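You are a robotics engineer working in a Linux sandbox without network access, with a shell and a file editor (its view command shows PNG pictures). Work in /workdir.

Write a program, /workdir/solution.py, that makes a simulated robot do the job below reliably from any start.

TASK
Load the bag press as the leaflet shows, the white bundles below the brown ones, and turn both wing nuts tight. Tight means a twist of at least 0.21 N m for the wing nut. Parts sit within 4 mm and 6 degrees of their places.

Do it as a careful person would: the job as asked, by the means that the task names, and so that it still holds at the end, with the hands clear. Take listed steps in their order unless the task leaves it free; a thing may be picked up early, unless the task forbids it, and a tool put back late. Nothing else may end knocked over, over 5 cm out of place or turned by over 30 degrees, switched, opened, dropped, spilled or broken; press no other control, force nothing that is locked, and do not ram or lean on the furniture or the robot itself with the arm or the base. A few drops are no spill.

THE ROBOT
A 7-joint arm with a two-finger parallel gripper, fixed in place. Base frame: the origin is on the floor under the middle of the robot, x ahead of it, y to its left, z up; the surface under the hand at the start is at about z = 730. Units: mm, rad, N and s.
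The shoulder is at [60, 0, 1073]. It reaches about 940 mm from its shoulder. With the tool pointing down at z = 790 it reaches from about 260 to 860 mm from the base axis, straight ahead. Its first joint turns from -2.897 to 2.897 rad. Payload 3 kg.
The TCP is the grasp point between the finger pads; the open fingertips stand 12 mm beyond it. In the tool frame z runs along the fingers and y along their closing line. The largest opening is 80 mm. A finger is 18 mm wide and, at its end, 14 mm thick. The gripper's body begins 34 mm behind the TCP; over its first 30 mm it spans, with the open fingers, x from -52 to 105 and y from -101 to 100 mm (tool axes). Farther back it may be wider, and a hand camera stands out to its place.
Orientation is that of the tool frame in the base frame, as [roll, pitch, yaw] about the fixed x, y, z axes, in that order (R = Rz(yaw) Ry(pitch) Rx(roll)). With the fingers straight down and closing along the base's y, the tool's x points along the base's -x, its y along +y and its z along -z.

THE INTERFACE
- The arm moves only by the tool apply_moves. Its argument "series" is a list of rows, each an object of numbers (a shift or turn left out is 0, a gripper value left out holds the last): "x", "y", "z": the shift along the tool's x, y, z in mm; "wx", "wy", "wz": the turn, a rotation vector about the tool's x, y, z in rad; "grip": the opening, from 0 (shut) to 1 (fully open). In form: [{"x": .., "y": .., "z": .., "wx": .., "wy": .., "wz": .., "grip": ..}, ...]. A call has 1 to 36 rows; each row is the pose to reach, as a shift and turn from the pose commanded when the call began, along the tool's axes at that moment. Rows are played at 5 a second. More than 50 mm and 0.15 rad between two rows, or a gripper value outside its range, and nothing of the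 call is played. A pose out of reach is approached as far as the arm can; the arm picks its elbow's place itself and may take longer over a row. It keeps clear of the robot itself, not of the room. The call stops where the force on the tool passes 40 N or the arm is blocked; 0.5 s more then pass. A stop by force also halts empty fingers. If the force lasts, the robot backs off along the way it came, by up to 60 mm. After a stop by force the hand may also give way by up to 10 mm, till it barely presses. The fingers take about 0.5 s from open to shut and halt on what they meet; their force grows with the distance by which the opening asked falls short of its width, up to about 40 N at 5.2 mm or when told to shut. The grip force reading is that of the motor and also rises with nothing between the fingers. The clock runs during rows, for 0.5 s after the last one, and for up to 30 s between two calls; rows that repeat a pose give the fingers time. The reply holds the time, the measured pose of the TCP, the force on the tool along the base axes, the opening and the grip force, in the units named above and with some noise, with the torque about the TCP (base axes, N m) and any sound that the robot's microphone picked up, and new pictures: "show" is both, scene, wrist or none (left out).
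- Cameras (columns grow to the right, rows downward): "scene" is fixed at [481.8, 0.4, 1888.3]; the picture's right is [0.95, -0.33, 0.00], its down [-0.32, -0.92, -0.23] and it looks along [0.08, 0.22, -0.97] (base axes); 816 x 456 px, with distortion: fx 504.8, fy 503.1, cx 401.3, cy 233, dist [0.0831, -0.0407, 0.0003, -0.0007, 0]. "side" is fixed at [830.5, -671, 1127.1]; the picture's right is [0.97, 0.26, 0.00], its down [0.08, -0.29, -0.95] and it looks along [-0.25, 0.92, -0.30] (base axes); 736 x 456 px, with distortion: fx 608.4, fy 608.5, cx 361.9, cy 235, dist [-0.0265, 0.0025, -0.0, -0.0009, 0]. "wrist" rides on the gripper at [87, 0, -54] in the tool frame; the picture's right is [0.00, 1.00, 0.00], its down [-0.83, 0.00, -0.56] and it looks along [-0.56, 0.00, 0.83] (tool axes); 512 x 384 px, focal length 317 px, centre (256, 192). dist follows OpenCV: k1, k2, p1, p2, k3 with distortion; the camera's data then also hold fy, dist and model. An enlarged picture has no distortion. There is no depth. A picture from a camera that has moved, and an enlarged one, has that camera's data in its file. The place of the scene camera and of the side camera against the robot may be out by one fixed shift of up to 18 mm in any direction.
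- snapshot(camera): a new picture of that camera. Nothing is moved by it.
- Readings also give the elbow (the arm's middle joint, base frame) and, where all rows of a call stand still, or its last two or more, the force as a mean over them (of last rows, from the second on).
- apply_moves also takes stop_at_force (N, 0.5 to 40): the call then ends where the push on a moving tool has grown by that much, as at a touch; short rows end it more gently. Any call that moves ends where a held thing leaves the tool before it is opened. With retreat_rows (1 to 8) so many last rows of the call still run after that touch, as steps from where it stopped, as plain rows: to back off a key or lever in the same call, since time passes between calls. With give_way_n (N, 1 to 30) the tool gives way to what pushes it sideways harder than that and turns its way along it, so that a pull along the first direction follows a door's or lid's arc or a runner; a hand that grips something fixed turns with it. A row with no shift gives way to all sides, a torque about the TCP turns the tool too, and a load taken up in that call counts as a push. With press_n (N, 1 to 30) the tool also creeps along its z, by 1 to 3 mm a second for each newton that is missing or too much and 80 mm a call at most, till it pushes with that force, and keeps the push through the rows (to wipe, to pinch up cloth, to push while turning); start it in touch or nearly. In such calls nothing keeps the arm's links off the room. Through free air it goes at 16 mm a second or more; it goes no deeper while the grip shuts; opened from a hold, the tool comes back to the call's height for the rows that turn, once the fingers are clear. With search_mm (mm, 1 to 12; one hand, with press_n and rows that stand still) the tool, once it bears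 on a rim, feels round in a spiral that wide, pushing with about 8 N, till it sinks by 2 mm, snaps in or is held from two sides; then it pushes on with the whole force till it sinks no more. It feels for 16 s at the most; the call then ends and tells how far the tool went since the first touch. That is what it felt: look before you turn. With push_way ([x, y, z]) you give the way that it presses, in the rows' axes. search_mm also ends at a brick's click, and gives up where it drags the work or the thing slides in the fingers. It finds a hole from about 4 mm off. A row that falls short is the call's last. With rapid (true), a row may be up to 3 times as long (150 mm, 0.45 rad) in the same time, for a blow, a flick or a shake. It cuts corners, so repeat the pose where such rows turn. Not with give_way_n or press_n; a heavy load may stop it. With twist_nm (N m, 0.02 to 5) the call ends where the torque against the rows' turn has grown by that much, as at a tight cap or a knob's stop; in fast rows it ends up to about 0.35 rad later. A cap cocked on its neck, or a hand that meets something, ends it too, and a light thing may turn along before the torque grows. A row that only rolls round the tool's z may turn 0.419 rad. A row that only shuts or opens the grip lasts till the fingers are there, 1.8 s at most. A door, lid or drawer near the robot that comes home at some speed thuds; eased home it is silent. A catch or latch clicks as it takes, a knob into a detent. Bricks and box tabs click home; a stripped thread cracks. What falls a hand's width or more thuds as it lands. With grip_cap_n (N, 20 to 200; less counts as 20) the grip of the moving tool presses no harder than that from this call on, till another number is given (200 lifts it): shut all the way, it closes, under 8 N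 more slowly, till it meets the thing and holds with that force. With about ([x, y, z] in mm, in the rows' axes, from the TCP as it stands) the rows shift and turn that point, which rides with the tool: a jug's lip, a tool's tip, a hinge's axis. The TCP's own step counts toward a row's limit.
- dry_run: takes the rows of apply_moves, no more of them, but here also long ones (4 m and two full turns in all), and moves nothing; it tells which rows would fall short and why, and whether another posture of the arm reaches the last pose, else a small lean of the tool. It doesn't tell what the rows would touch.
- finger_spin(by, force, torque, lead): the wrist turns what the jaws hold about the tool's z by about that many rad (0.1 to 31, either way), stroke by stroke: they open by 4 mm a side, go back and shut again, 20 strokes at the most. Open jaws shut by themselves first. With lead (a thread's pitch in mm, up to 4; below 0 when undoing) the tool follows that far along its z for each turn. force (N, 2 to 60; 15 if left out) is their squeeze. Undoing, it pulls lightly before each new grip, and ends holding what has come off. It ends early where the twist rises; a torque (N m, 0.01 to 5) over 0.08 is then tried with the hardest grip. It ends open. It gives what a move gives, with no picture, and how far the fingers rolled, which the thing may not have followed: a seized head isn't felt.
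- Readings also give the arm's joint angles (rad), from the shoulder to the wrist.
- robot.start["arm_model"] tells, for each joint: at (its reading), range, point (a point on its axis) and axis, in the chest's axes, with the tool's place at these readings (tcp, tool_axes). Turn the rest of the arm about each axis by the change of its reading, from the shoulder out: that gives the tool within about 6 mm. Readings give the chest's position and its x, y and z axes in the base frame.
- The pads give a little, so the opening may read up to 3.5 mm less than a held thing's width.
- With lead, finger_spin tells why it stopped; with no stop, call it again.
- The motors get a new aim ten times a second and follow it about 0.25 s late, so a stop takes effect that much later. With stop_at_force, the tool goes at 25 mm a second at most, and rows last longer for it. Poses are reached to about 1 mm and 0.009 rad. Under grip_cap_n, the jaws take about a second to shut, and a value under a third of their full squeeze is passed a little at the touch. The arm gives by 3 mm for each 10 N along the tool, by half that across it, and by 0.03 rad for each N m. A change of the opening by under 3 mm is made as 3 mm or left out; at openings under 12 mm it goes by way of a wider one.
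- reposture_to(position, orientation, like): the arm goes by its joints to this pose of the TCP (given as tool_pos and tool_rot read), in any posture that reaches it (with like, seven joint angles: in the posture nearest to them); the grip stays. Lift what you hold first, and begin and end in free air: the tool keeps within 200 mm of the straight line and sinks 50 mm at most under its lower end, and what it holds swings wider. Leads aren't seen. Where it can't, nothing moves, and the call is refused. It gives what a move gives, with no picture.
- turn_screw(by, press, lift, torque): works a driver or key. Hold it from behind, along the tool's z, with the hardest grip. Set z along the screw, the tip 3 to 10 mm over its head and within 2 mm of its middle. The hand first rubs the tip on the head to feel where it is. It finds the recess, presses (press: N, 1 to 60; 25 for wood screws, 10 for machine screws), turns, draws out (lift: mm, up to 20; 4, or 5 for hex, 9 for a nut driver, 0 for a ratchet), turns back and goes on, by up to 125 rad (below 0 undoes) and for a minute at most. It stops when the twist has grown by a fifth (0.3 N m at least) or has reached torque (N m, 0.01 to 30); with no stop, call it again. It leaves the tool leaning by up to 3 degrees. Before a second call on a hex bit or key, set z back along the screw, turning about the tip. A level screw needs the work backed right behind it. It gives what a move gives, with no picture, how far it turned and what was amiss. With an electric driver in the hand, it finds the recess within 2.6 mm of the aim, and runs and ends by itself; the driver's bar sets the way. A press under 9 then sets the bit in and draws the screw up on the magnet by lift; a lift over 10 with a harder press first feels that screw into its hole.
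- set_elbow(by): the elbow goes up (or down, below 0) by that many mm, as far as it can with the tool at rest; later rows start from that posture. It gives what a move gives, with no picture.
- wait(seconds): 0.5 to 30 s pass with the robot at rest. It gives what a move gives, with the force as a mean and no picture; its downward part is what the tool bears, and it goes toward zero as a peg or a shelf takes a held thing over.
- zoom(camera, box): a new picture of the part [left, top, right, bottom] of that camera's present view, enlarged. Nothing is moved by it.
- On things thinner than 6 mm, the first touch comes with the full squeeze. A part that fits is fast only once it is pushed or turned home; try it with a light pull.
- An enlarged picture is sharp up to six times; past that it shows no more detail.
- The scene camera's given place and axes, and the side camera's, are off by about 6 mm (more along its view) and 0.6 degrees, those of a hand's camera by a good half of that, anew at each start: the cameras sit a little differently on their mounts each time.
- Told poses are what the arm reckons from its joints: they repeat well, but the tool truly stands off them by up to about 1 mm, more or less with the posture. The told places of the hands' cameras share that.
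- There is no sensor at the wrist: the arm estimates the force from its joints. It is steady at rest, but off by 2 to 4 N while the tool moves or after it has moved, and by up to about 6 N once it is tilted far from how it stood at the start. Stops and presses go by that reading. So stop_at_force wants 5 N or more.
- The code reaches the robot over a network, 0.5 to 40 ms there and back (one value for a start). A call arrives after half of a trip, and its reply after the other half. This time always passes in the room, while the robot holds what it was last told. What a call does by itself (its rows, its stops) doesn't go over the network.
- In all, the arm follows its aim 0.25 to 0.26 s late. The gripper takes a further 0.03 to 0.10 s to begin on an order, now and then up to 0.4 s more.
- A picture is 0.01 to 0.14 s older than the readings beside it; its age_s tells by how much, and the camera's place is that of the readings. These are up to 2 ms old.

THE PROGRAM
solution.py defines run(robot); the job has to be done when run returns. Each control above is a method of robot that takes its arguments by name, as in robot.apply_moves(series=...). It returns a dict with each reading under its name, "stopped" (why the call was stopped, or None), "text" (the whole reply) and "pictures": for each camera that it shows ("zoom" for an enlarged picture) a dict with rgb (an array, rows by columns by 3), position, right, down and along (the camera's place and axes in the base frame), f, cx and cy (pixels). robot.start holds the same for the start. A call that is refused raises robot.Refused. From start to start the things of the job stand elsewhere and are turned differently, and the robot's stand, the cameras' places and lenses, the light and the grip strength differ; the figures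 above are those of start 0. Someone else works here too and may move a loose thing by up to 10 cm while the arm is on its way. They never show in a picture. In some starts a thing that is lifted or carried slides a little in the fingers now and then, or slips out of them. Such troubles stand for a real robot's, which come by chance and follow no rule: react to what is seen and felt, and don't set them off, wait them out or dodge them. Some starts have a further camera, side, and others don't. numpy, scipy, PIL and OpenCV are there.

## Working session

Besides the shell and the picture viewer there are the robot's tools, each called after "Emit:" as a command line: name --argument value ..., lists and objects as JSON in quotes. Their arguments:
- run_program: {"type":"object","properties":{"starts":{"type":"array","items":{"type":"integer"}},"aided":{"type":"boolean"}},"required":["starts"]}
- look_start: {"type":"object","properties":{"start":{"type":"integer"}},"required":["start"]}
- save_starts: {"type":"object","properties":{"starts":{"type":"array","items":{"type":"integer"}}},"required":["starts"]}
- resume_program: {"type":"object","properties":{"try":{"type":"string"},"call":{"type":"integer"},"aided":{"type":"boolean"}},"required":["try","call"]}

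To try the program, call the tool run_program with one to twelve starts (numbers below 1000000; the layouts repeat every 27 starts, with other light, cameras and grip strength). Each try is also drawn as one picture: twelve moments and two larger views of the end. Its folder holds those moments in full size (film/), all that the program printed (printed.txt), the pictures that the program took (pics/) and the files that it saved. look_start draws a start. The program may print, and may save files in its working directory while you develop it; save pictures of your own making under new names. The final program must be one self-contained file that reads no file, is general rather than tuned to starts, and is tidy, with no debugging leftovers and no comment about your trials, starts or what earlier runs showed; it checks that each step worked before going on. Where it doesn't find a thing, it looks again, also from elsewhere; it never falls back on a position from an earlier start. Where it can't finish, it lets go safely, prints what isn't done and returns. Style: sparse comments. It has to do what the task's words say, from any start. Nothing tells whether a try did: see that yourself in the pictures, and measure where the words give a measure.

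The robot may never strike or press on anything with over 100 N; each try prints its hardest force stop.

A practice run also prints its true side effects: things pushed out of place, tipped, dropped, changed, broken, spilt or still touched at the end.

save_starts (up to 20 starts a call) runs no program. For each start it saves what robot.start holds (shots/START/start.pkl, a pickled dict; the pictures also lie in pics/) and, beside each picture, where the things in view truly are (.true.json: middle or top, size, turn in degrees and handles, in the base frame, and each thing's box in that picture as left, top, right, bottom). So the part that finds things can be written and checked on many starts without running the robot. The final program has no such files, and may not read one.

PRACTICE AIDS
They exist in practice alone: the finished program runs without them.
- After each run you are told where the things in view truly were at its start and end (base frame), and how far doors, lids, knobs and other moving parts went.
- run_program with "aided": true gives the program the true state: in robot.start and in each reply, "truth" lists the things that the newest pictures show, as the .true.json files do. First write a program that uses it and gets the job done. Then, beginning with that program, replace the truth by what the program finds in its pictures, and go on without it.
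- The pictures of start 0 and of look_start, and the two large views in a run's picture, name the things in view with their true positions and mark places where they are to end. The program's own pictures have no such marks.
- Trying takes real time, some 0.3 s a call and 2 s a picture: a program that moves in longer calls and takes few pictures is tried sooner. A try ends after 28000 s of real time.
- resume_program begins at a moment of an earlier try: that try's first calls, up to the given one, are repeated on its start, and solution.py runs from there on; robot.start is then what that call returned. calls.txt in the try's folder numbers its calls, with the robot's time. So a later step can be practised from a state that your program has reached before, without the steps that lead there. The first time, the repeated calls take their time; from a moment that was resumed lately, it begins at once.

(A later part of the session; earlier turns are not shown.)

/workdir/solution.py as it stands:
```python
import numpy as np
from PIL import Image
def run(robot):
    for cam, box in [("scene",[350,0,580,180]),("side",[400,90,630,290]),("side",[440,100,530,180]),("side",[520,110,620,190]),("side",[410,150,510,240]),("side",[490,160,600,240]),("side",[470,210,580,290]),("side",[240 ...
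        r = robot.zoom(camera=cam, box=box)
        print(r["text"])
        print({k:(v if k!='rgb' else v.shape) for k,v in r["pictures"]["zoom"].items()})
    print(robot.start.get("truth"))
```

View /workdir/tmp/m0.png

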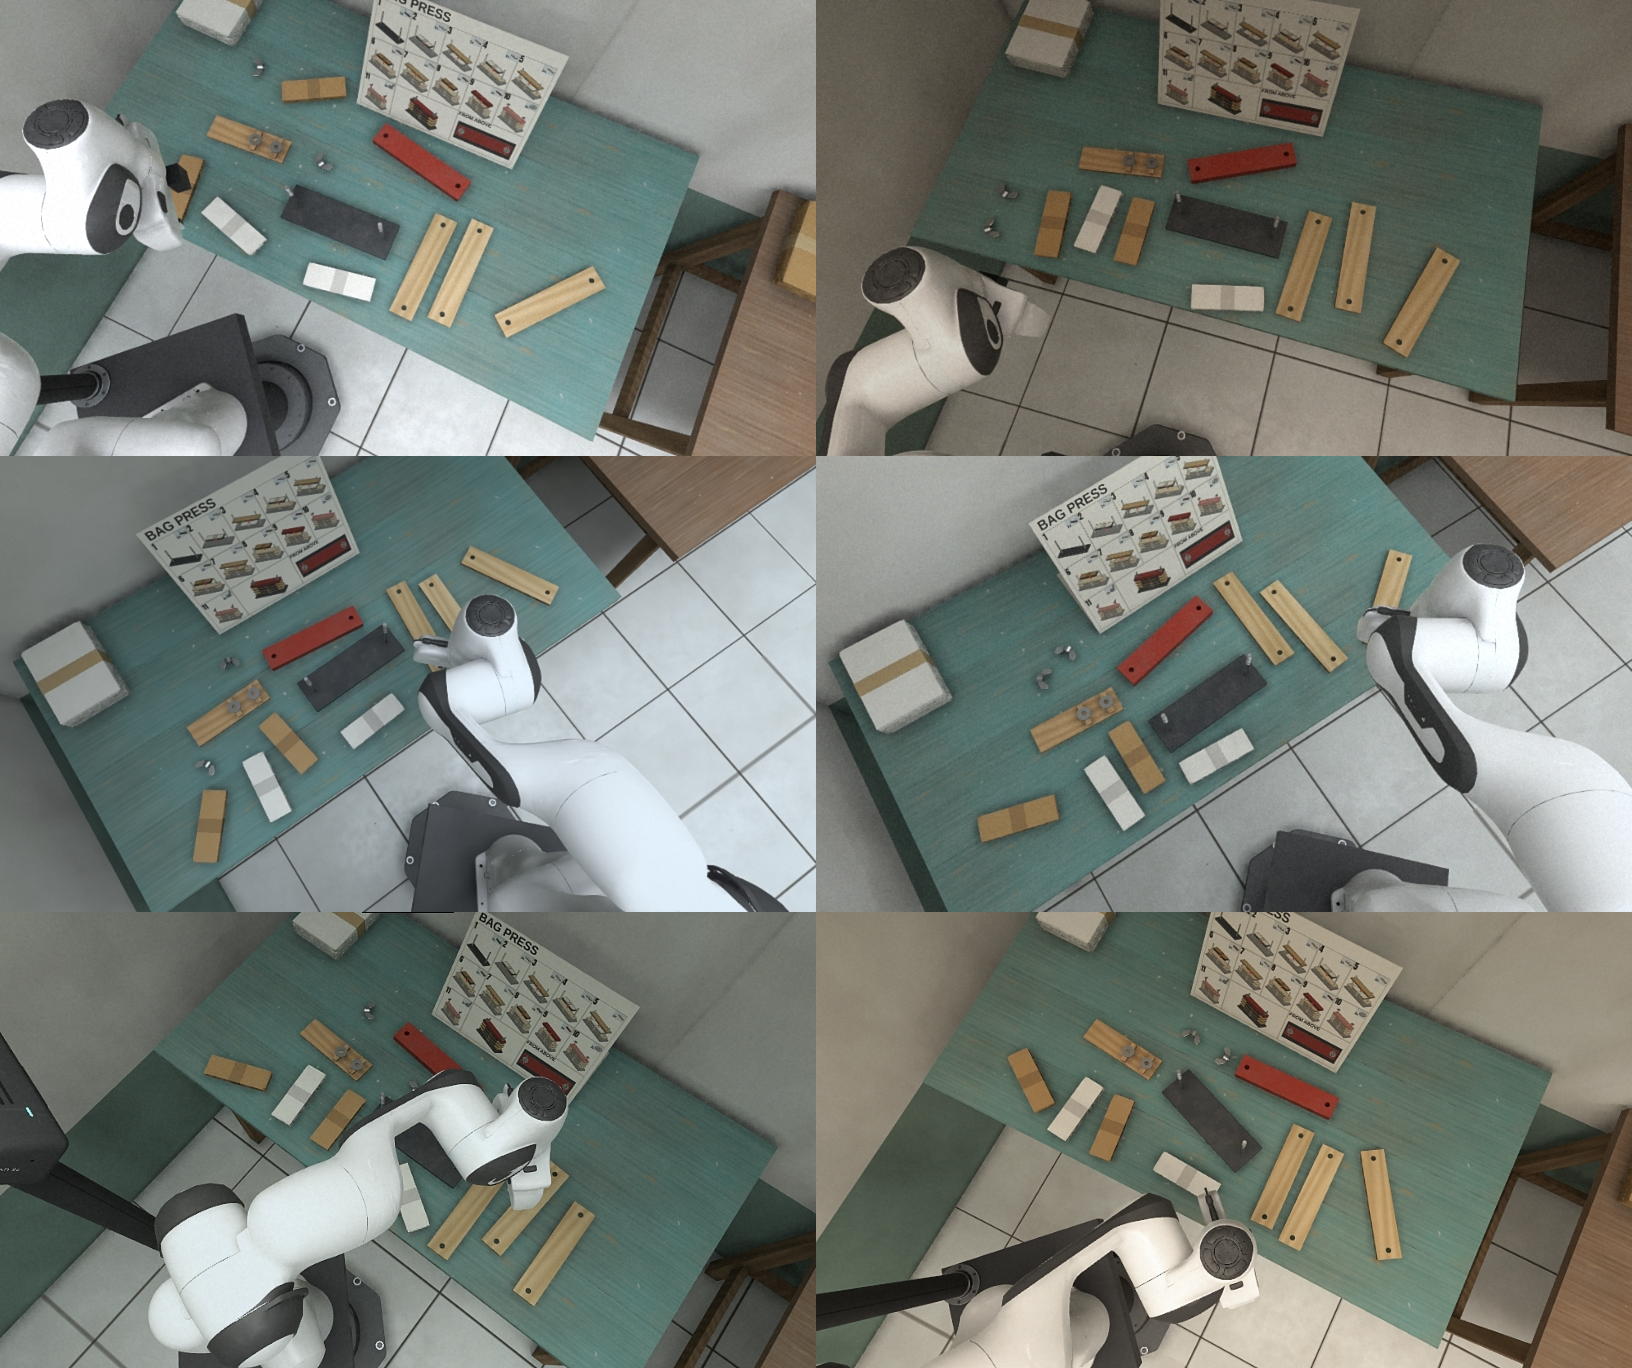

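View /workdir/tmp/m2.png

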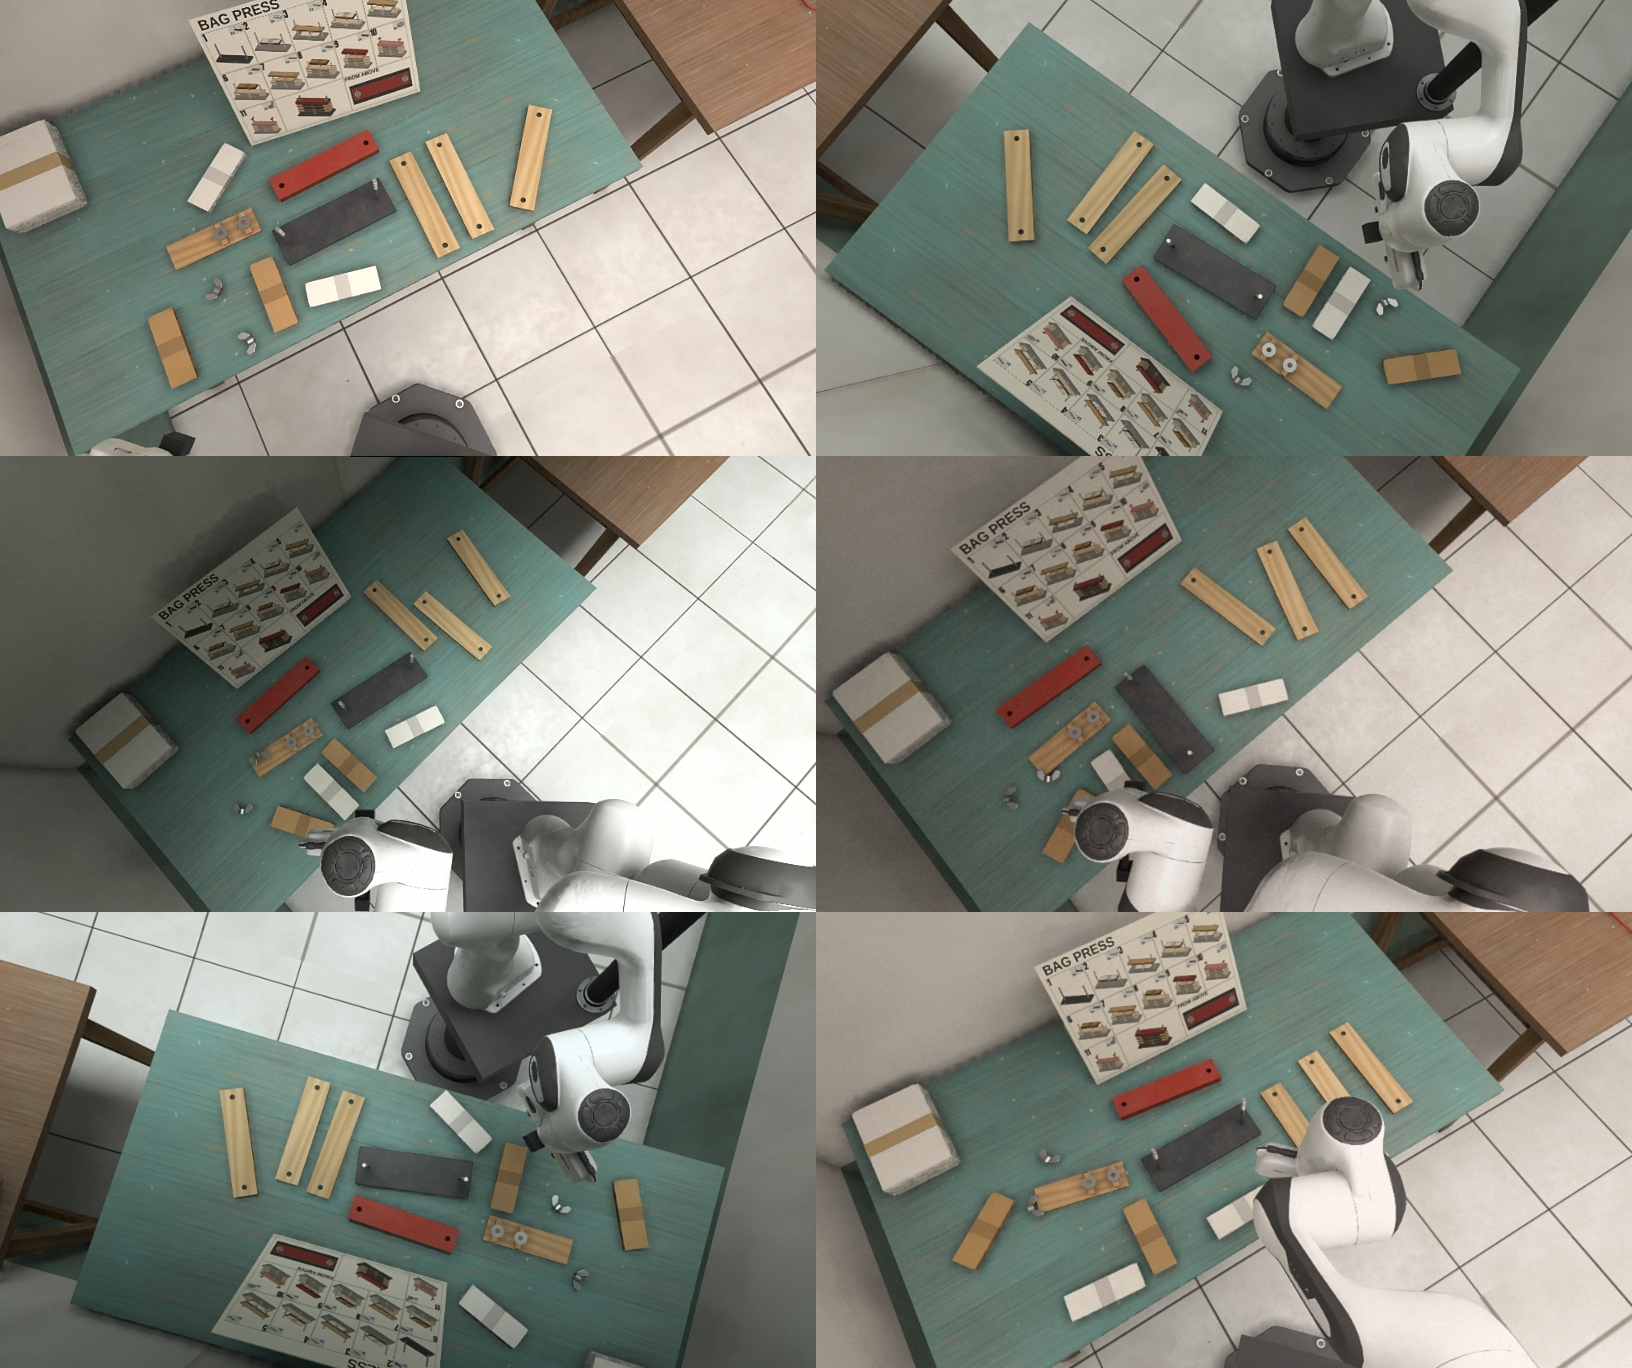

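View /workdir/tmp/m3.png

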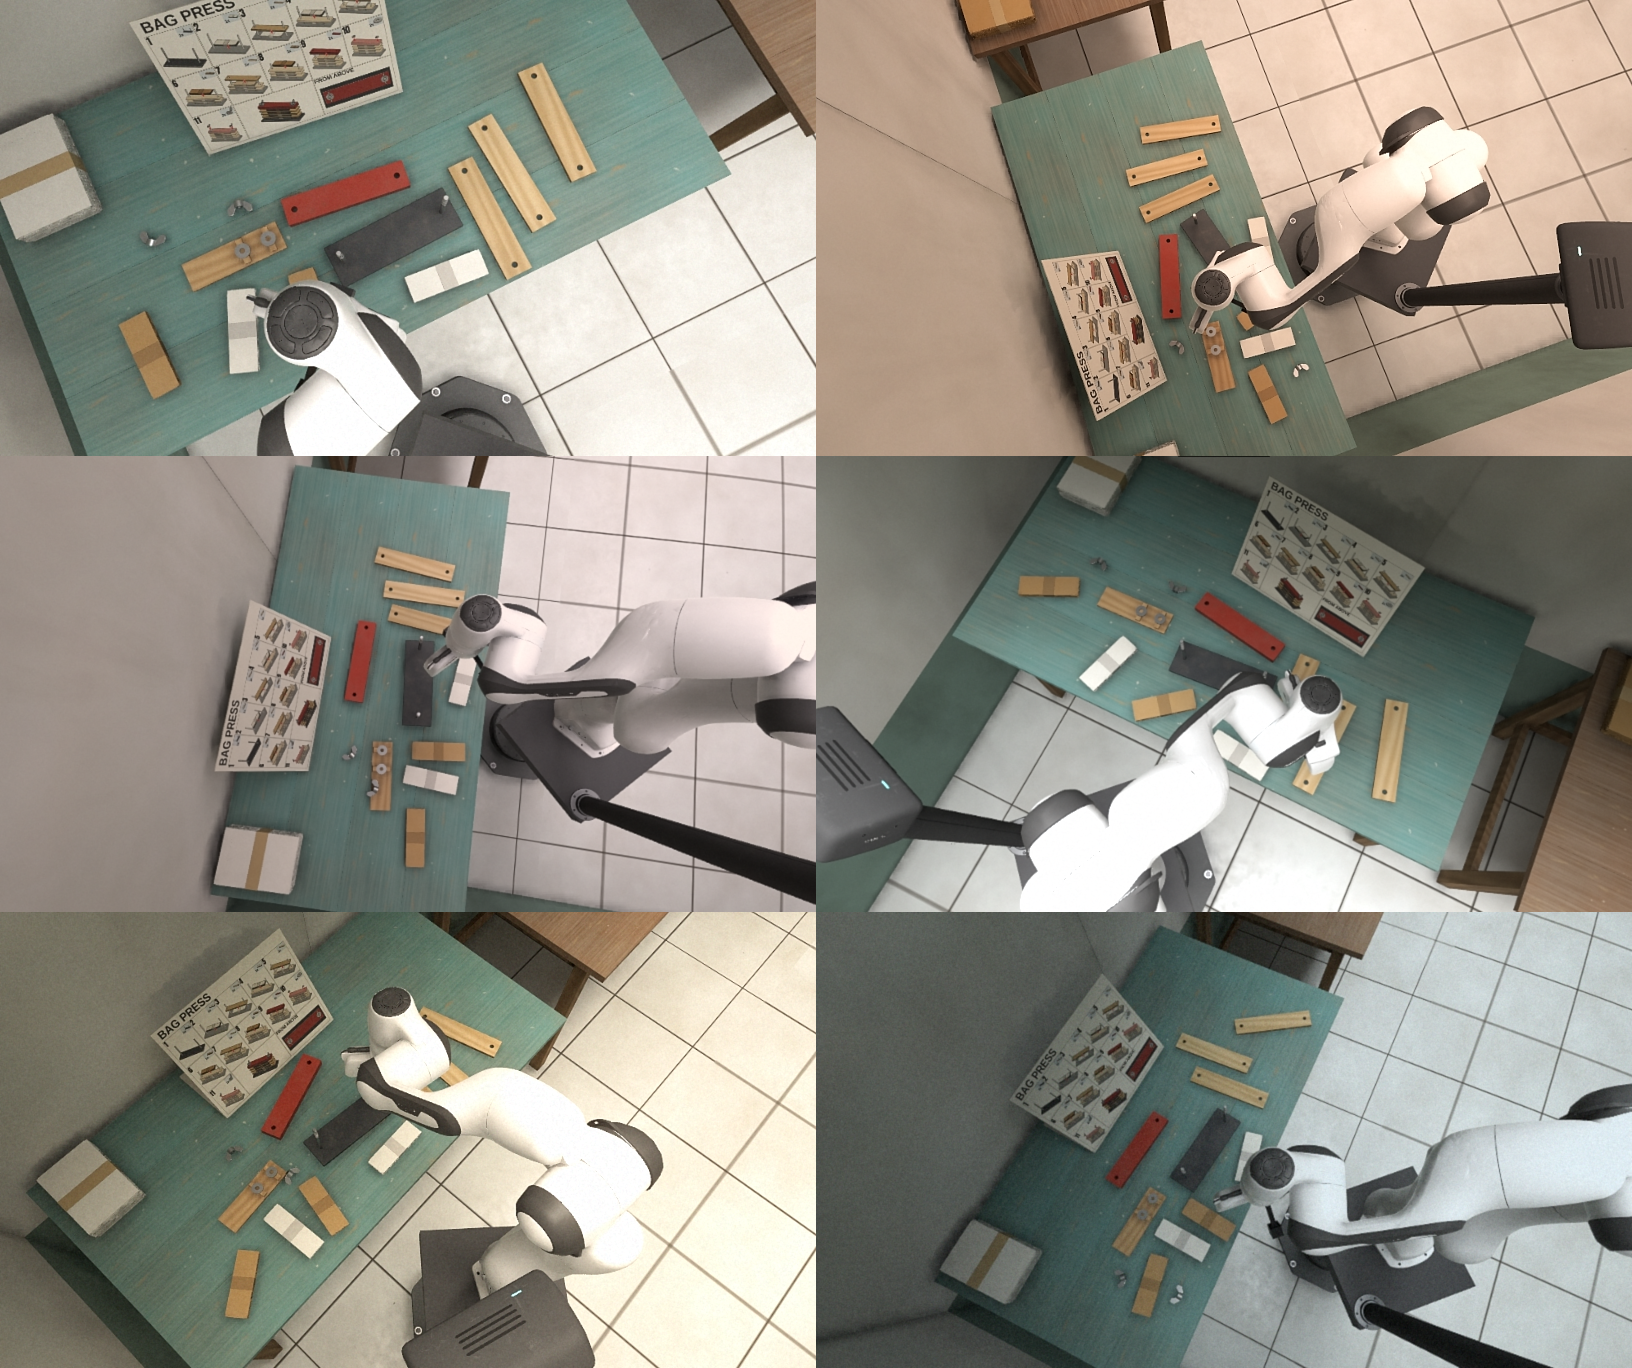

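```bash
cd /workdir; python3 -c "
import json,pickle,numpy as np
for i in range(27):
    d=pickle.load(open(f'shots/{i}/start.pkl','rb'))
    T={}
    for c in ['scene','side','wrist']:
        for t in json.load(open(f'shots/{i}/pics/000_{c}.true.json'))['things']:
            T[(t['name'],tuple(t['centre']))]=t
    s=''
    for k,t in sorted(T.items()):
        n=''.join(w[:2] for w in t['name'].split())
        r=round(np.hypot(t['centre'][0]-60,t['centre'][1]))
        s+=f' {n}:{r}'+('' if t['foot_top_z'][0] in(730,746) else '(z%d)'%t['foot_top_z'][0])
    print(i,s)
"
```

```text
0  brbabu:549 brbabu:816 prbe:750 prbe:518 prbo:568 prbo:631 prbo:781 wa:657 wa:644 ware:663 whbabu:440 whbabu:401 winu:858 winu:637
1  brbabu:677 brbabu:626 prbe:828 prbe:665 prbo:770 prbo:655 prbo:743 wa:802 wa:795 whbabu:505 whbabu:664 winu:722 winu:793
2  brbabu:709 brbabu:607 prbe:735 prbe:614 prbo:625 prbo:622 prbo:728 wa:766 wa:745 whbabu:609 whbabu:474 winu:761 winu:845
3  brbabu:757 brbabu:583 prbe:725 prbe:546 prbo:678 prbo:627 prbo:690 wa:734 wa:710 whbabu:587 whbabu:443 winu:863 winu:865
4  brbabu:617 brbabu:470 prbe:693 prbe:484 prbo:447 prbo:564 prbo:582 wa:648 wa:617 whbabu:530 whbabu:356 winu:781 winu:596
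5  brbabu:592 brbabu:459 prbe:738 prbe:561 prbo:579 prbo:609 prbo:748 wa:653 wa:632 whbabu:504 whbabu:410 winu:735 winu:718
6  brbabu:653 brbabu:563 prbe:847 prbe:620 prbo:625 prbo:690 prbo:798 wa:776 wa:764 whbabu:602 whbabu:489 winu:738 winu:695
7  brbabu:488 brbabu:456 prbe:605 prbe:486 prbo:541 prbo:516 prbo:713 wa:601 wa:624 ware:633 whbabu:346 whbabu:466 winu:524 winu:625
8  brbabu:680 brbabu:456 prbe:651 prbe:487 prbo:497 prbo:623 prbo:646 wa:620 wa:599 ware:630 whbabu:482 whbabu:367 winu:782 winu:630
9  brbabu:754 brbabu:526 prbe:747 prbe:547 prbo:626 prbo:660 prbo:798 wa:713 wa:694 whbabu:595 whbabu:435 winu:814 winu:736
10  brbabu:641 brbabu:517 prbe:709 prbe:593 prbo:665 prbo:645 prbo:709 wa:770 wa:748 whbabu:635 whbabu:475 winu:722 winu:795
11  brbabu:588 brbabu:656 prbe:747 prbe:617 prbo:783 prbo:694 prbo:696 wa:734 wa:721 whbabu:496 whbabu:814 winu:675 winu:871
12  brbabu:651 brbabu:558 prbe:761 prbe:629 prbo:622 prbo:666 prbo:763 wa:738 wa:725 whbabu:484 whbabu:855 winu:523 winu:655
13  brbabu:774 brbabu:568 prbe:744 prbe:604 prbo:603 prbo:602 prbo:784 wa:755 wa:730 ware:765 whbabu:616 whbabu:475 winu:631 winu:804
14  brbabu:638 brbabu:557 prbe:821 prbe:599 prbo:641 prbo:739 prbo:795 wa:726 wa:697 whbabu:581 whbabu:456 winu:802 winu:791(z738)
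15  brbabu:570 brbabu:455 prbe:728 prbe:459 prbo:598 prbo:604 prbo:672 wa:619 wa:599 ware:629 whbabu:481 whbabu:364 winu:715 winu:644(z728)
16  brbabu:657 brbabu:480 prbe:608 prbe:487 prbo:519 prbo:550 prbo:687 wa:620 wa:600 ware:630 whbabu:345 whbabu:793 winu:572 winu:743
17  brbabu:817 brbabu:517 prbe:784 prbe:618 prbo:595 prbo:680 prbo:771 wa:697 wa:671 whbabu:522 whbabu:442 winu:757 winu:813
18  brbabu:749 brbabu:532 prbe:680 prbe:557 prbo:550 prbo:642 prbo:756 wa:713 wa:694 ware:720 whbabu:614 whbabu:447 winu:868 winu:784
19  brbabu:612 brbabu:424 le:840 prbe:625 prbe:469 prbo:574 prbo:634 prbo:640 wa:611 wa:588 ware:621 whbabu:489 whbabu:327 winu:506 winu:695
20  brbabu:622 brbabu:443 prbe:678 prbe:489 prbo:525 prbo:591 prbo:679 wa:622 wa:607 ware:629 whbabu:497 whbabu:355 winu:662(z738) winu:703
21  brbabu:789 brbabu:418 prbe:676 prbe:540 prbo:573 prbo:558 prbo:693 wa:671 wa:649 whbabu:534 whbabu:376 winu:826 winu:748
22  brbabu:656 brbabu:496 prbe:738 prbe:558 prbo:542 prbo:611 prbo:687 wa:671 wa:655 whbabu:549 whbabu:427 winu:607(z724) winu:777
23  brbabu:720 brbabu:530 prbe:775 prbe:573 prbo:615 prbo:736 prbo:714 wa:725 wa:697 ware:735 whbabu:611 whbabu:439 winu:656 winu:799
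24  brbabu:709 brbabu:787 prbe:713 prbe:602 prbo:663 prbo:697 prbo:760 wa:656 wa:642 whbabu:568 whbabu:470 winu:804 winu:798
25  brbabu:590 brbabu:530 prbe:754 prbe:574 prbo:641 prbo:683 prbo:846 wa:677 wa:662 ware:683 whbabu:517 whbabu:439 winu:775 winu:826
26  brbabu:670 brbabu:526 prbe:723 prbe:599 prbo:567 prbo:640 prbo:649 wa:715 wa:685 ware:725 whbabu:621 whbabu:462 winu:787 winu:881
```

```bash
cd /workdir; mkdir -p dev; cat > dev/base0.py <<'EOF'
import numpy as np, cv2, math, pickle
from scipy.spatial.transform import Rotation as Rot

def rotm(v): return Rot.from_rotvec(v).as_matrix()
def rotv(R): return Rot.from_matrix(R).as_rotvec()
def Rz(a): return rotm([0,0,a])
def down(a):
    "tool pointing down, tool x along heading a"
    c,s=math.cos(a),math.sin(a)
    return np.array([[c,s,0],[s,-c,0],[0,0,-1.]])

class Arm:
    def __init__(s, robot):
        s.r=robot; s.take(robot.start); s.log=[]
    def take(s, o):
        if 'tool_pos' in o:
            s.o=o; s.p=np.array(o['tool_pos'],float); s.R=Rot.from_euler('xyz',o['tool_rot']).as_matrix(); s.q=np.array(o['joint angles'])
        return o
    def rows(s,p,R,step=40,turn=0.13,grip=None):
        d=s.R.T@(np.array(p)-s.p); w=rotv(s.R.T@R)
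        n=max(1,math.ceil(np.linalg.norm(d)/step),math.ceil(np.linalg.norm(w)/turn))
        out=[]
        for i in range(1,n+1):
            r=dict(zip(('x','y','z','wx','wy','wz'),map(float,np.r_[d,w]*i/n)))
            if grip is not None: r['grip']=grip
            out.append(r)
        return out
    def go(s,p,R=None,step=40,turn=0.13,grip=None,**kw):
        R=s.R if R is None else R
        for _ in range(4):
            rows=s.rows(p,R,step,turn,grip)
            o=s.take(s.r.apply_moves(series=rows[:36],**kw))
            if len(rows)<=36 or o['stopped']: break
        print('go',np.round(p,1),'err',np.round(s.p-p,1),np.round(rotv(s.R@R.T),3),'F',o['force'],'op',o['opening'],o['grip_force'],'q',o['joint angles'],'t',o['time_s'],o['stopped'] or '')
        return o
    def grip(s,mm,**kw):
        o=s.take(s.r.apply_moves(series=[{'grip':mm/80}]*2,**kw))
        print('grip',mm,o['opening'],o['grip_force'],o['force'],o['stopped'] or '')
        return o
    def snap(s,cam='wrist'):
        o=s.r.snapshot(camera=cam); pic=o['pictures'][cam]
        s.log.append(dict(pic=pic,p=s.p.copy(),R=s.R.copy(),op=s.o['opening']))
        return pic
    def zoom(s,box,cam='wrist'):
        o=s.r.zoom(camera=cam,box=[int(b) for b in box]); pic=o['pictures']['zoom']
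        s.log.append(dict(pic=pic,p=s.p.copy(),R=s.R.copy(),op=s.o['opening']))
        return pic
    def zoom_at(s,pic,P,mm,cam='wrist'):
        d=np.array(P)-pic['position']; z=d@pic['along']
        u=pic['cx']+pic['f']*(d@pic['right'])/z; v=pic['cy']+pic['f']*(d@pic['down'])/z
        H,W=pic['rgb'].shape[:2]
        h=max(mm*pic['f']/z,H/12); w=h*W/H
        return s.zoom([max(0,u-w),max(0,v-h),min(W,u+w),min(H,v+h)],cam)
    def save(s): pickle.dump(s.log,open('log.pkl','wb'))
EOF
cat > dev/e1.py <<'EOF'
def run(robot):
    a=Arm(robot)
    # nut at 454,500 yaw 19
    R=down(math.radians(200))
    o=a.go([454,500,950],R); print(o['text']); print(o.keys())
    def view(P,h,head,mm):
        R=down(head); P=np.array(P,float)
        a.go(P+[0,0,h]-R[:,0]*(87-(h+54)*0.25),R)
        a.go(P+[0,0,h]-R[:,0]*(87-(h+54)*0.25),R)
        pic=a.snap(); a.zoom_at(pic,P,mm); return pic
    view([454,500,739],170,math.radians(200),30)
    view([359,570,750],60,math.radians(200),25)
    view([359,570,750],160,math.radians(200),25)
    c=np.array([448,343,872.]); u=np.array([math.cos(math.radians(-42)),math.sin(math.radians(-42)),0])
    view(c-108*u,60,math.radians(228),15)
    view(c+108*u,60,math.radians(228),15)
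    a.go([600,179,950])
    pic=view([599,179,740],300,math.radians(135),100)
    u=np.array([.707,.707,0])
    for sg in (1,-1): a.zoom_at(pic,np.array([599,179,740])+sg*108*u,20)
    for g in (80,56,30,18,0):
        a.grip(g); a.snap()
    a.zoom([170,255,342,384])
    a.grip(80)
    for r in (780,800,820,840,860,880,900):
      for g in (0,20,30,45):
        R=down(0)@rotm([0,math.radians(g),0])
        p=np.array([60+r,0,745]); d=a.R.T@(p-a.p); w=rotv(a.R.T@R)
        o=robot.dry_run(series=[dict(zip(('x','y','z','wx','wy','wz'),map(float,np.r_[d,w])))])
        print(r,g,np.round(R[:,2],2),o['text'])
    print(o)
    a.save()
EOF
cat dev/base0.py dev/e1.py > solution.py
```

```text
(no output)
```

Emit:
run_program --starts '[0]'

```text
start 0: the program ran to its end; ended at 25 s after 68 calls; force stops 0; side effects: none; picture: runs/004_start0/film.png
truly, at the start (base frame, mm): press bed middle [448.0, 343.0, 801.0], turned -42.0 degrees; white bag bundle middle [210.0, 414.0, 738.0], turned -60.0 degrees; press board middle [599.0, 179.0, 735.0], turned 45.0 degrees; white bag bundle middle [403.0, 207.0, 738.0], turned 147.0 degrees; press board middle [676.0, 137.0, 735.0], turned 46.0 degrees; brown bag bundle middle [490.0, 693.0, 738.0], turned 166.0 degrees; press board middle [841.0, 8.0, 735.0], turned -173.0 degrees; brown bag bundle middle [121.0, 546.0, 738.0], turned 57.0 degrees; press beam middle [680.0, 422.0, 741.0], turned -56.0 degrees; washer middle [317.0, 605.0, 748.0], turned -40.0 degrees; washer middle [359.0, 570.0, 748.0], turned -40.0 degrees; wing nut middle [454.0, 500.0, 739.0], turned 19.0 degrees; wing nut middle [375.0, 798.0, 739.0], turned 161.0 degrees; washer rest middle [301.0, 618.0, 738.0],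 turned -40.0 degrees
truly, at the end (base frame, mm): press bed middle [448.0, 343.0, 801.0], turned -42.0 degrees; white bag bundle middle [210.0, 414.0, 738.0], turned -60.0 degrees; press board middle [599.0, 179.0, 735.0], turned 45.0 degrees; white bag bundle middle [403.0, 207.0, 738.0], turned 147.0 degrees; press board middle [676.0, 137.0, 735.0], turned 46.0 degrees; brown bag bundle middle [490.0, 693.0, 738.0], turned 166.0 degrees; press board middle [841.0, 8.0, 735.0], turned -173.0 degrees; brown bag bundle middle [121.0, 546.0, 738.0], turned 57.0 degrees; press beam middle [680.0, 422.0, 741.0], turned -56.0 degrees; washer middle [317.0, 605.0, 748.0], turned -40.0 degrees; washer middle [359.0, 570.0, 748.0], turned -40.0 degrees; wing nut middle [454.0, 500.0, 739.0], turned 19.0 degrees; wing nut middle [375.0, 798.0, 739.0], turned 161.0 degrees
 7 at its end (1 is at the shoulder); short by 143.0 mm and 0.716 rad; no clear posture reaches the last pose from here)
860 20 [ 0.34  0.   -0.94] would fall short: row 1 (row 1: joint 7 at its end (1 is at the shoulder); short by 106.0 mm and 0.524 rad; no clear posture reaches the last pose from here)
860 30 [ 0.5   0.   -0.87] would fall short: row 1 (row 1: joint 7 at its end (1 is at the shoulder); short by 79.0 mm and 0.401 rad; another posture of the arm reaches the last pose)
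860 45 [ 0.71  0.   -0.71] would fall short: row 1 (row 1: joint 7 at its end (1 is at the shoulder); short by 25.0 mm and 0.122 rad; another posture of the arm reaches the last pose)
880 0 [ 0.  0. -1.] would fall short: row 1 (row 1: joint 7 at its end (1 is at the shoulder); short by 156.0 mm and 0.75 rad; no clear posture reaches the last pose from here)
880 20 [ 0.34  0.   -0.94] would fall short: row 1 (row 1: joint 7 at its end (1 is at the shoulder); short by 117.0 mm and 0.559 rad; no clear posture reaches the last pose from here)
880 30 [ 0.5   0.   -0.87] would fall short: row 1 (row 1: joint 7 at its end (1 is at the shoulder); short by 90.0 mm and 0.436 rad; no clear posture reaches the last pose from here)
880 45 [ 0.71  0.   -0.71] would fall short: row 1 (row 1: joint 7 at its end (1 is at the shoulder); short by 41.0 mm and 0.192 rad; another posture of the arm reaches the last pose)
900 0 [ 0.  0. -1.] would fall short: row 1 (row 1: joint 7 at its end (1 is at the shoulder); short by 166.0 mm and 0.785 rad; no clear posture reaches the last pose from here)
900 20 [ 0.34  0.   -0.94] would fall short: row 1 (row 1: joint 7 at its end (1 is at the shoulder); short by 129.0 mm and 0.611 rad; no clear posture reaches the last pose from here)
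900 30 [ 0.5   0.   -0.87] would fall short: row 1 (row 1: joint 7 at its end (1 is at the shoulder); short by 102.0 mm and 0.489 rad; no clear posture reaches the last pose from here)
900 45 [ 0.71  0.   -0.71] would fall short: row 1 (row 1: joint 7 at its end (1 is at the shoulder); short by 55.0 mm and 0.262 rad; no clear posture reaches the last pose from here)
{'stopped': None, 'text': 'would fall short: row 1 (row 1: joint 7 at its end (1 is at the shoulder); short by 55.0 mm and 0.262 rad; no clear posture reaches the last pose from here)', 'would fall short': 'row 1 (row 1: joint 7 at its end (1 is at the shoulder); short by 55.0 mm and 0.262 rad; no clear posture reaches the last pose from here)', 'pictures': {}}
```

```bash
cd /workdir; R=runs/004_start0; ls $R $R/pics | grep -v json | tr '\n' ' '; grep -v "would" $R/printed.txt | cut -c1-260; cat > dev/mont.py <<'EOF'
import sys
from PIL import Image, ImageDraw
import os
def mont(files,out,cols=3,scale=1.0):
    ims=[Image.open(f).convert('RGB') for f in files]
    w=int(max(i.width for i in ims)*scale); h=int(max(i.height for i in ims)*scale)
    W=Image.new('RGB',(w*cols,h*((len(ims)+cols-1)//cols)))
    for k,(f,i) in enumerate(zip(files,ims)):
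        i=i.resize((int(i.width*scale),int(i.height*scale)),Image.LANCZOS)
        ImageDraw.Draw(i).text((3,3),os.path.basename(f)[:-4],fill=(255,255,0))
        W.paste(i,((k%cols)*w,(k//cols)*h))
    W.save(out)
if __name__=='__main__':
    mont(sys.argv[4:],sys.argv[1],int(sys.argv[2]),float(sys.argv[3]))
EOF
python3 dev/mont.py tmp/a.png 3 1 $(ls $R/pics/*.png | grep -v /000_ | head -9); python3 dev/mont.py tmp/b.png 3 1 $(ls $R/pics/*.png | grep -v /000_ | tail -n +11)
```

```text
runs/004_start0: calls.txt film film.png log.pkl pics printed.txt solution.py  runs/004_start0/pics: 000_scene.png 000_side.png 000_wrist.png 004_wrist.png 005_zoom.png 009_wrist.png 010_zoom.png 013_wrist.png 014_zoom.png 017_wrist.png 018_zoom.png 022_wrist.png 023_zoom.png 028_wrist.png 029_zoom.png 030_zoom.png 031_zoom.png 033_wrist.png 035_wrist.png 037_wrist.png 040_wrist.png 042_wrist.png 043_zoom.png go [454 500 950] err [ 0.4 -0.1 -0.6] [-0.002  0.001  0.001] F [-0.6, 2.8, 0.9] op 80.1 0.0 q [0.993, 0.398, -0.099, 1.85, 0.049, 0.899, 0.522] t 2.4 
time_s: 2.4
tool_pos: [454.4, 499.9, 949.4]
tool_rot: [-3.14, -0.002, -2.792]
force: [-0.6, 2.8, 0.9]
ft_torque: [-0.22, -0.05, -0.01]
opening: 80.1
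grip_force: 0.0
joint angles: [0.993, 0.398, -0.099, 1.85, 0.049, 0.899, 0.522]
elbow: [175.1, 161.9, 1332.0]
joints allow a turn about the tool's z of: [2.094, -4.363]
chest position: [0.0, 0.2, 1072.9]
chest axes: [[1.0, -0.0001, 0.0], [0.0001, 1.0, 0.0], [0.0, 0.0, 1.0]]
dict_keys(['stopped', 'text', 'time_s', 'tool_pos', 'tool_rot', 'force', 'ft_torque', 'opening', 'grip_force', 'joint angles', 'elbow', "joints allow a turn about the tool's z of", 'chest position', 'chest axes', 'pictures'])
go [483.1 510.6 909. ] err [0.1 0.3 0.5] [-0.003  0.002  0.001] F [-2.2, 2.2, -0.2] op 80.1 0.1 q [0.993, 0.534, -0.129, 1.749, 0.087, 0.867, 0.476] t 3.2 
go [483.1 510.6 909. ] err [ 0.1 -0.   0.3] [ 0.006 -0.001  0.001] F [-1.0, 0.5, -0.2] op 80.1 0.0 q [0.993, 0.529, -0.129, 1.758, 0.089, 0.853, 0.475] t 4.0 
go [414. 590. 810.] err [ 0.  -0.1  0.2] [-0.004 -0.005 -0.003] F [0.2, 3.0, -1.1] op 80.1 0.0 q [1.105, 0.77, -0.086, 1.627, 0.079, 0.75, 0.641] t 5.3 
go [414. 590. 810.] err [-0.3 -0.3 -0.9] [0.    0.003 0.005] F [-1.3, 1.1, -2.1] op 80.1 0.0 q [1.098, 0.771, -0.079, 1.627, 0.084, 0.749, 0.627] t 6.0 
go [390.5 581.5 910. ] err [ 0.  -0.7 -0.2] [ 0.002 -0.001 -0.005] F [-2.0, 0.8, -1.3] op 80.1 0.1 q [1.127, 0.541, -0.084, 1.733, 0.058, 0.866, 0.675] t 7.1 
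go [390.5 581.5 910. ] err [-0.4  0.9  0.4] [ 0.004 -0.001  0.004] F [-0.7, 0.7, -0.5] op 80.1 0.0 q [1.126, 0.545, -0.082, 1.728, 0.056, 0.869, 0.668] t 7.8 
go [406.9 458.7 932. ] err [ 0.3 -0.6  0.7] [-0.003 -0.002  0.002] F [-1.0, 2.1, 0.4] op 80.1 0.2 q [0.958, 0.258, -0.035, 2.112, 0.009, 0.775, 0.077] t 9.4 
go [406.9 458.7 932. ] err [ 0.5  0.5 -0.3] [-0.005 -0.001 -0.   ] F [-2.7, 2.0, 1.7] op 80.1 0.1 q [0.958, 0.264, -0.035, 2.107, 0.009, 0.775, 0.08] t 10.1 
go [567.4 314.2 932. ] err [-1.  -0.7 -0.7] [0.006 0.006 0.002] F [-2.7, 2.3, -1.2] op 80.1 0.0 q [0.733, 0.319, -0.188, 2.032, 0.093, 0.801, -0.349] t 11.9 
go [567.4 314.2 932. ] err [ 0.1 -0.1 -0.5] [ 0.001 -0.003 -0.002] F [-2.7, 1.2, 0.4] op 80.1 0.1 q [0.738, 0.319, -0.19, 2.032, 0.082, 0.794, -0.339] t 12.6 
go [600 179 950] err [-1.2  0.6  0.7] [ 0.001 -0.001 -0.003] F [-1.9, 1.9, -0.2] op 80.1 0.1 q [0.574, 0.215, -0.258, 2.131, 0.077, 0.801, -0.565] t 13.9 
go [ 597.9  180.1 1040. ] err [ 1.  -0.3  0.1] [-0.001  0.004 -0.   ] F [-0.8, 1.8, -1.4] op 80.1 0.1 q [0.668, 0.098, -0.354, 2.033, 0.04, 1.019, 1.08] t 17.0 
go [ 597.9  180.1 1040. ] err [-0.1  0.1  0. ] [-0.005 -0.005  0.002] F [-2.1, 1.3, -2.0] op 80.1 0.1 q [0.67, 0.093, -0.354, 2.044, 0.031, 1.009, 1.086] t 17.7 
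grip 80 80.1 0.1 [-2.0, 1.3, -2.0] 
grip 56 56.0 0.1 [-2.0, 1.3, -2.1] 
grip 30 30.0 0.1 [-2.0, 1.3, -2.1] 
grip 18 17.9 0.0 [-1.9, 1.4, -2.0] 
grip 0 0.0 31.3 [-2.0, 1.4, -2.1] 
grip 80 79.5 0.0 [-2.1, 1.4, -2.1] 
780 45 [ 0.71  0.   -0.71] every row is in reach
800 45 [ 0.71  0.   -0.71] every row is in reach
820 45 [ 0.71  0.   -0.71] every row is in reach
```

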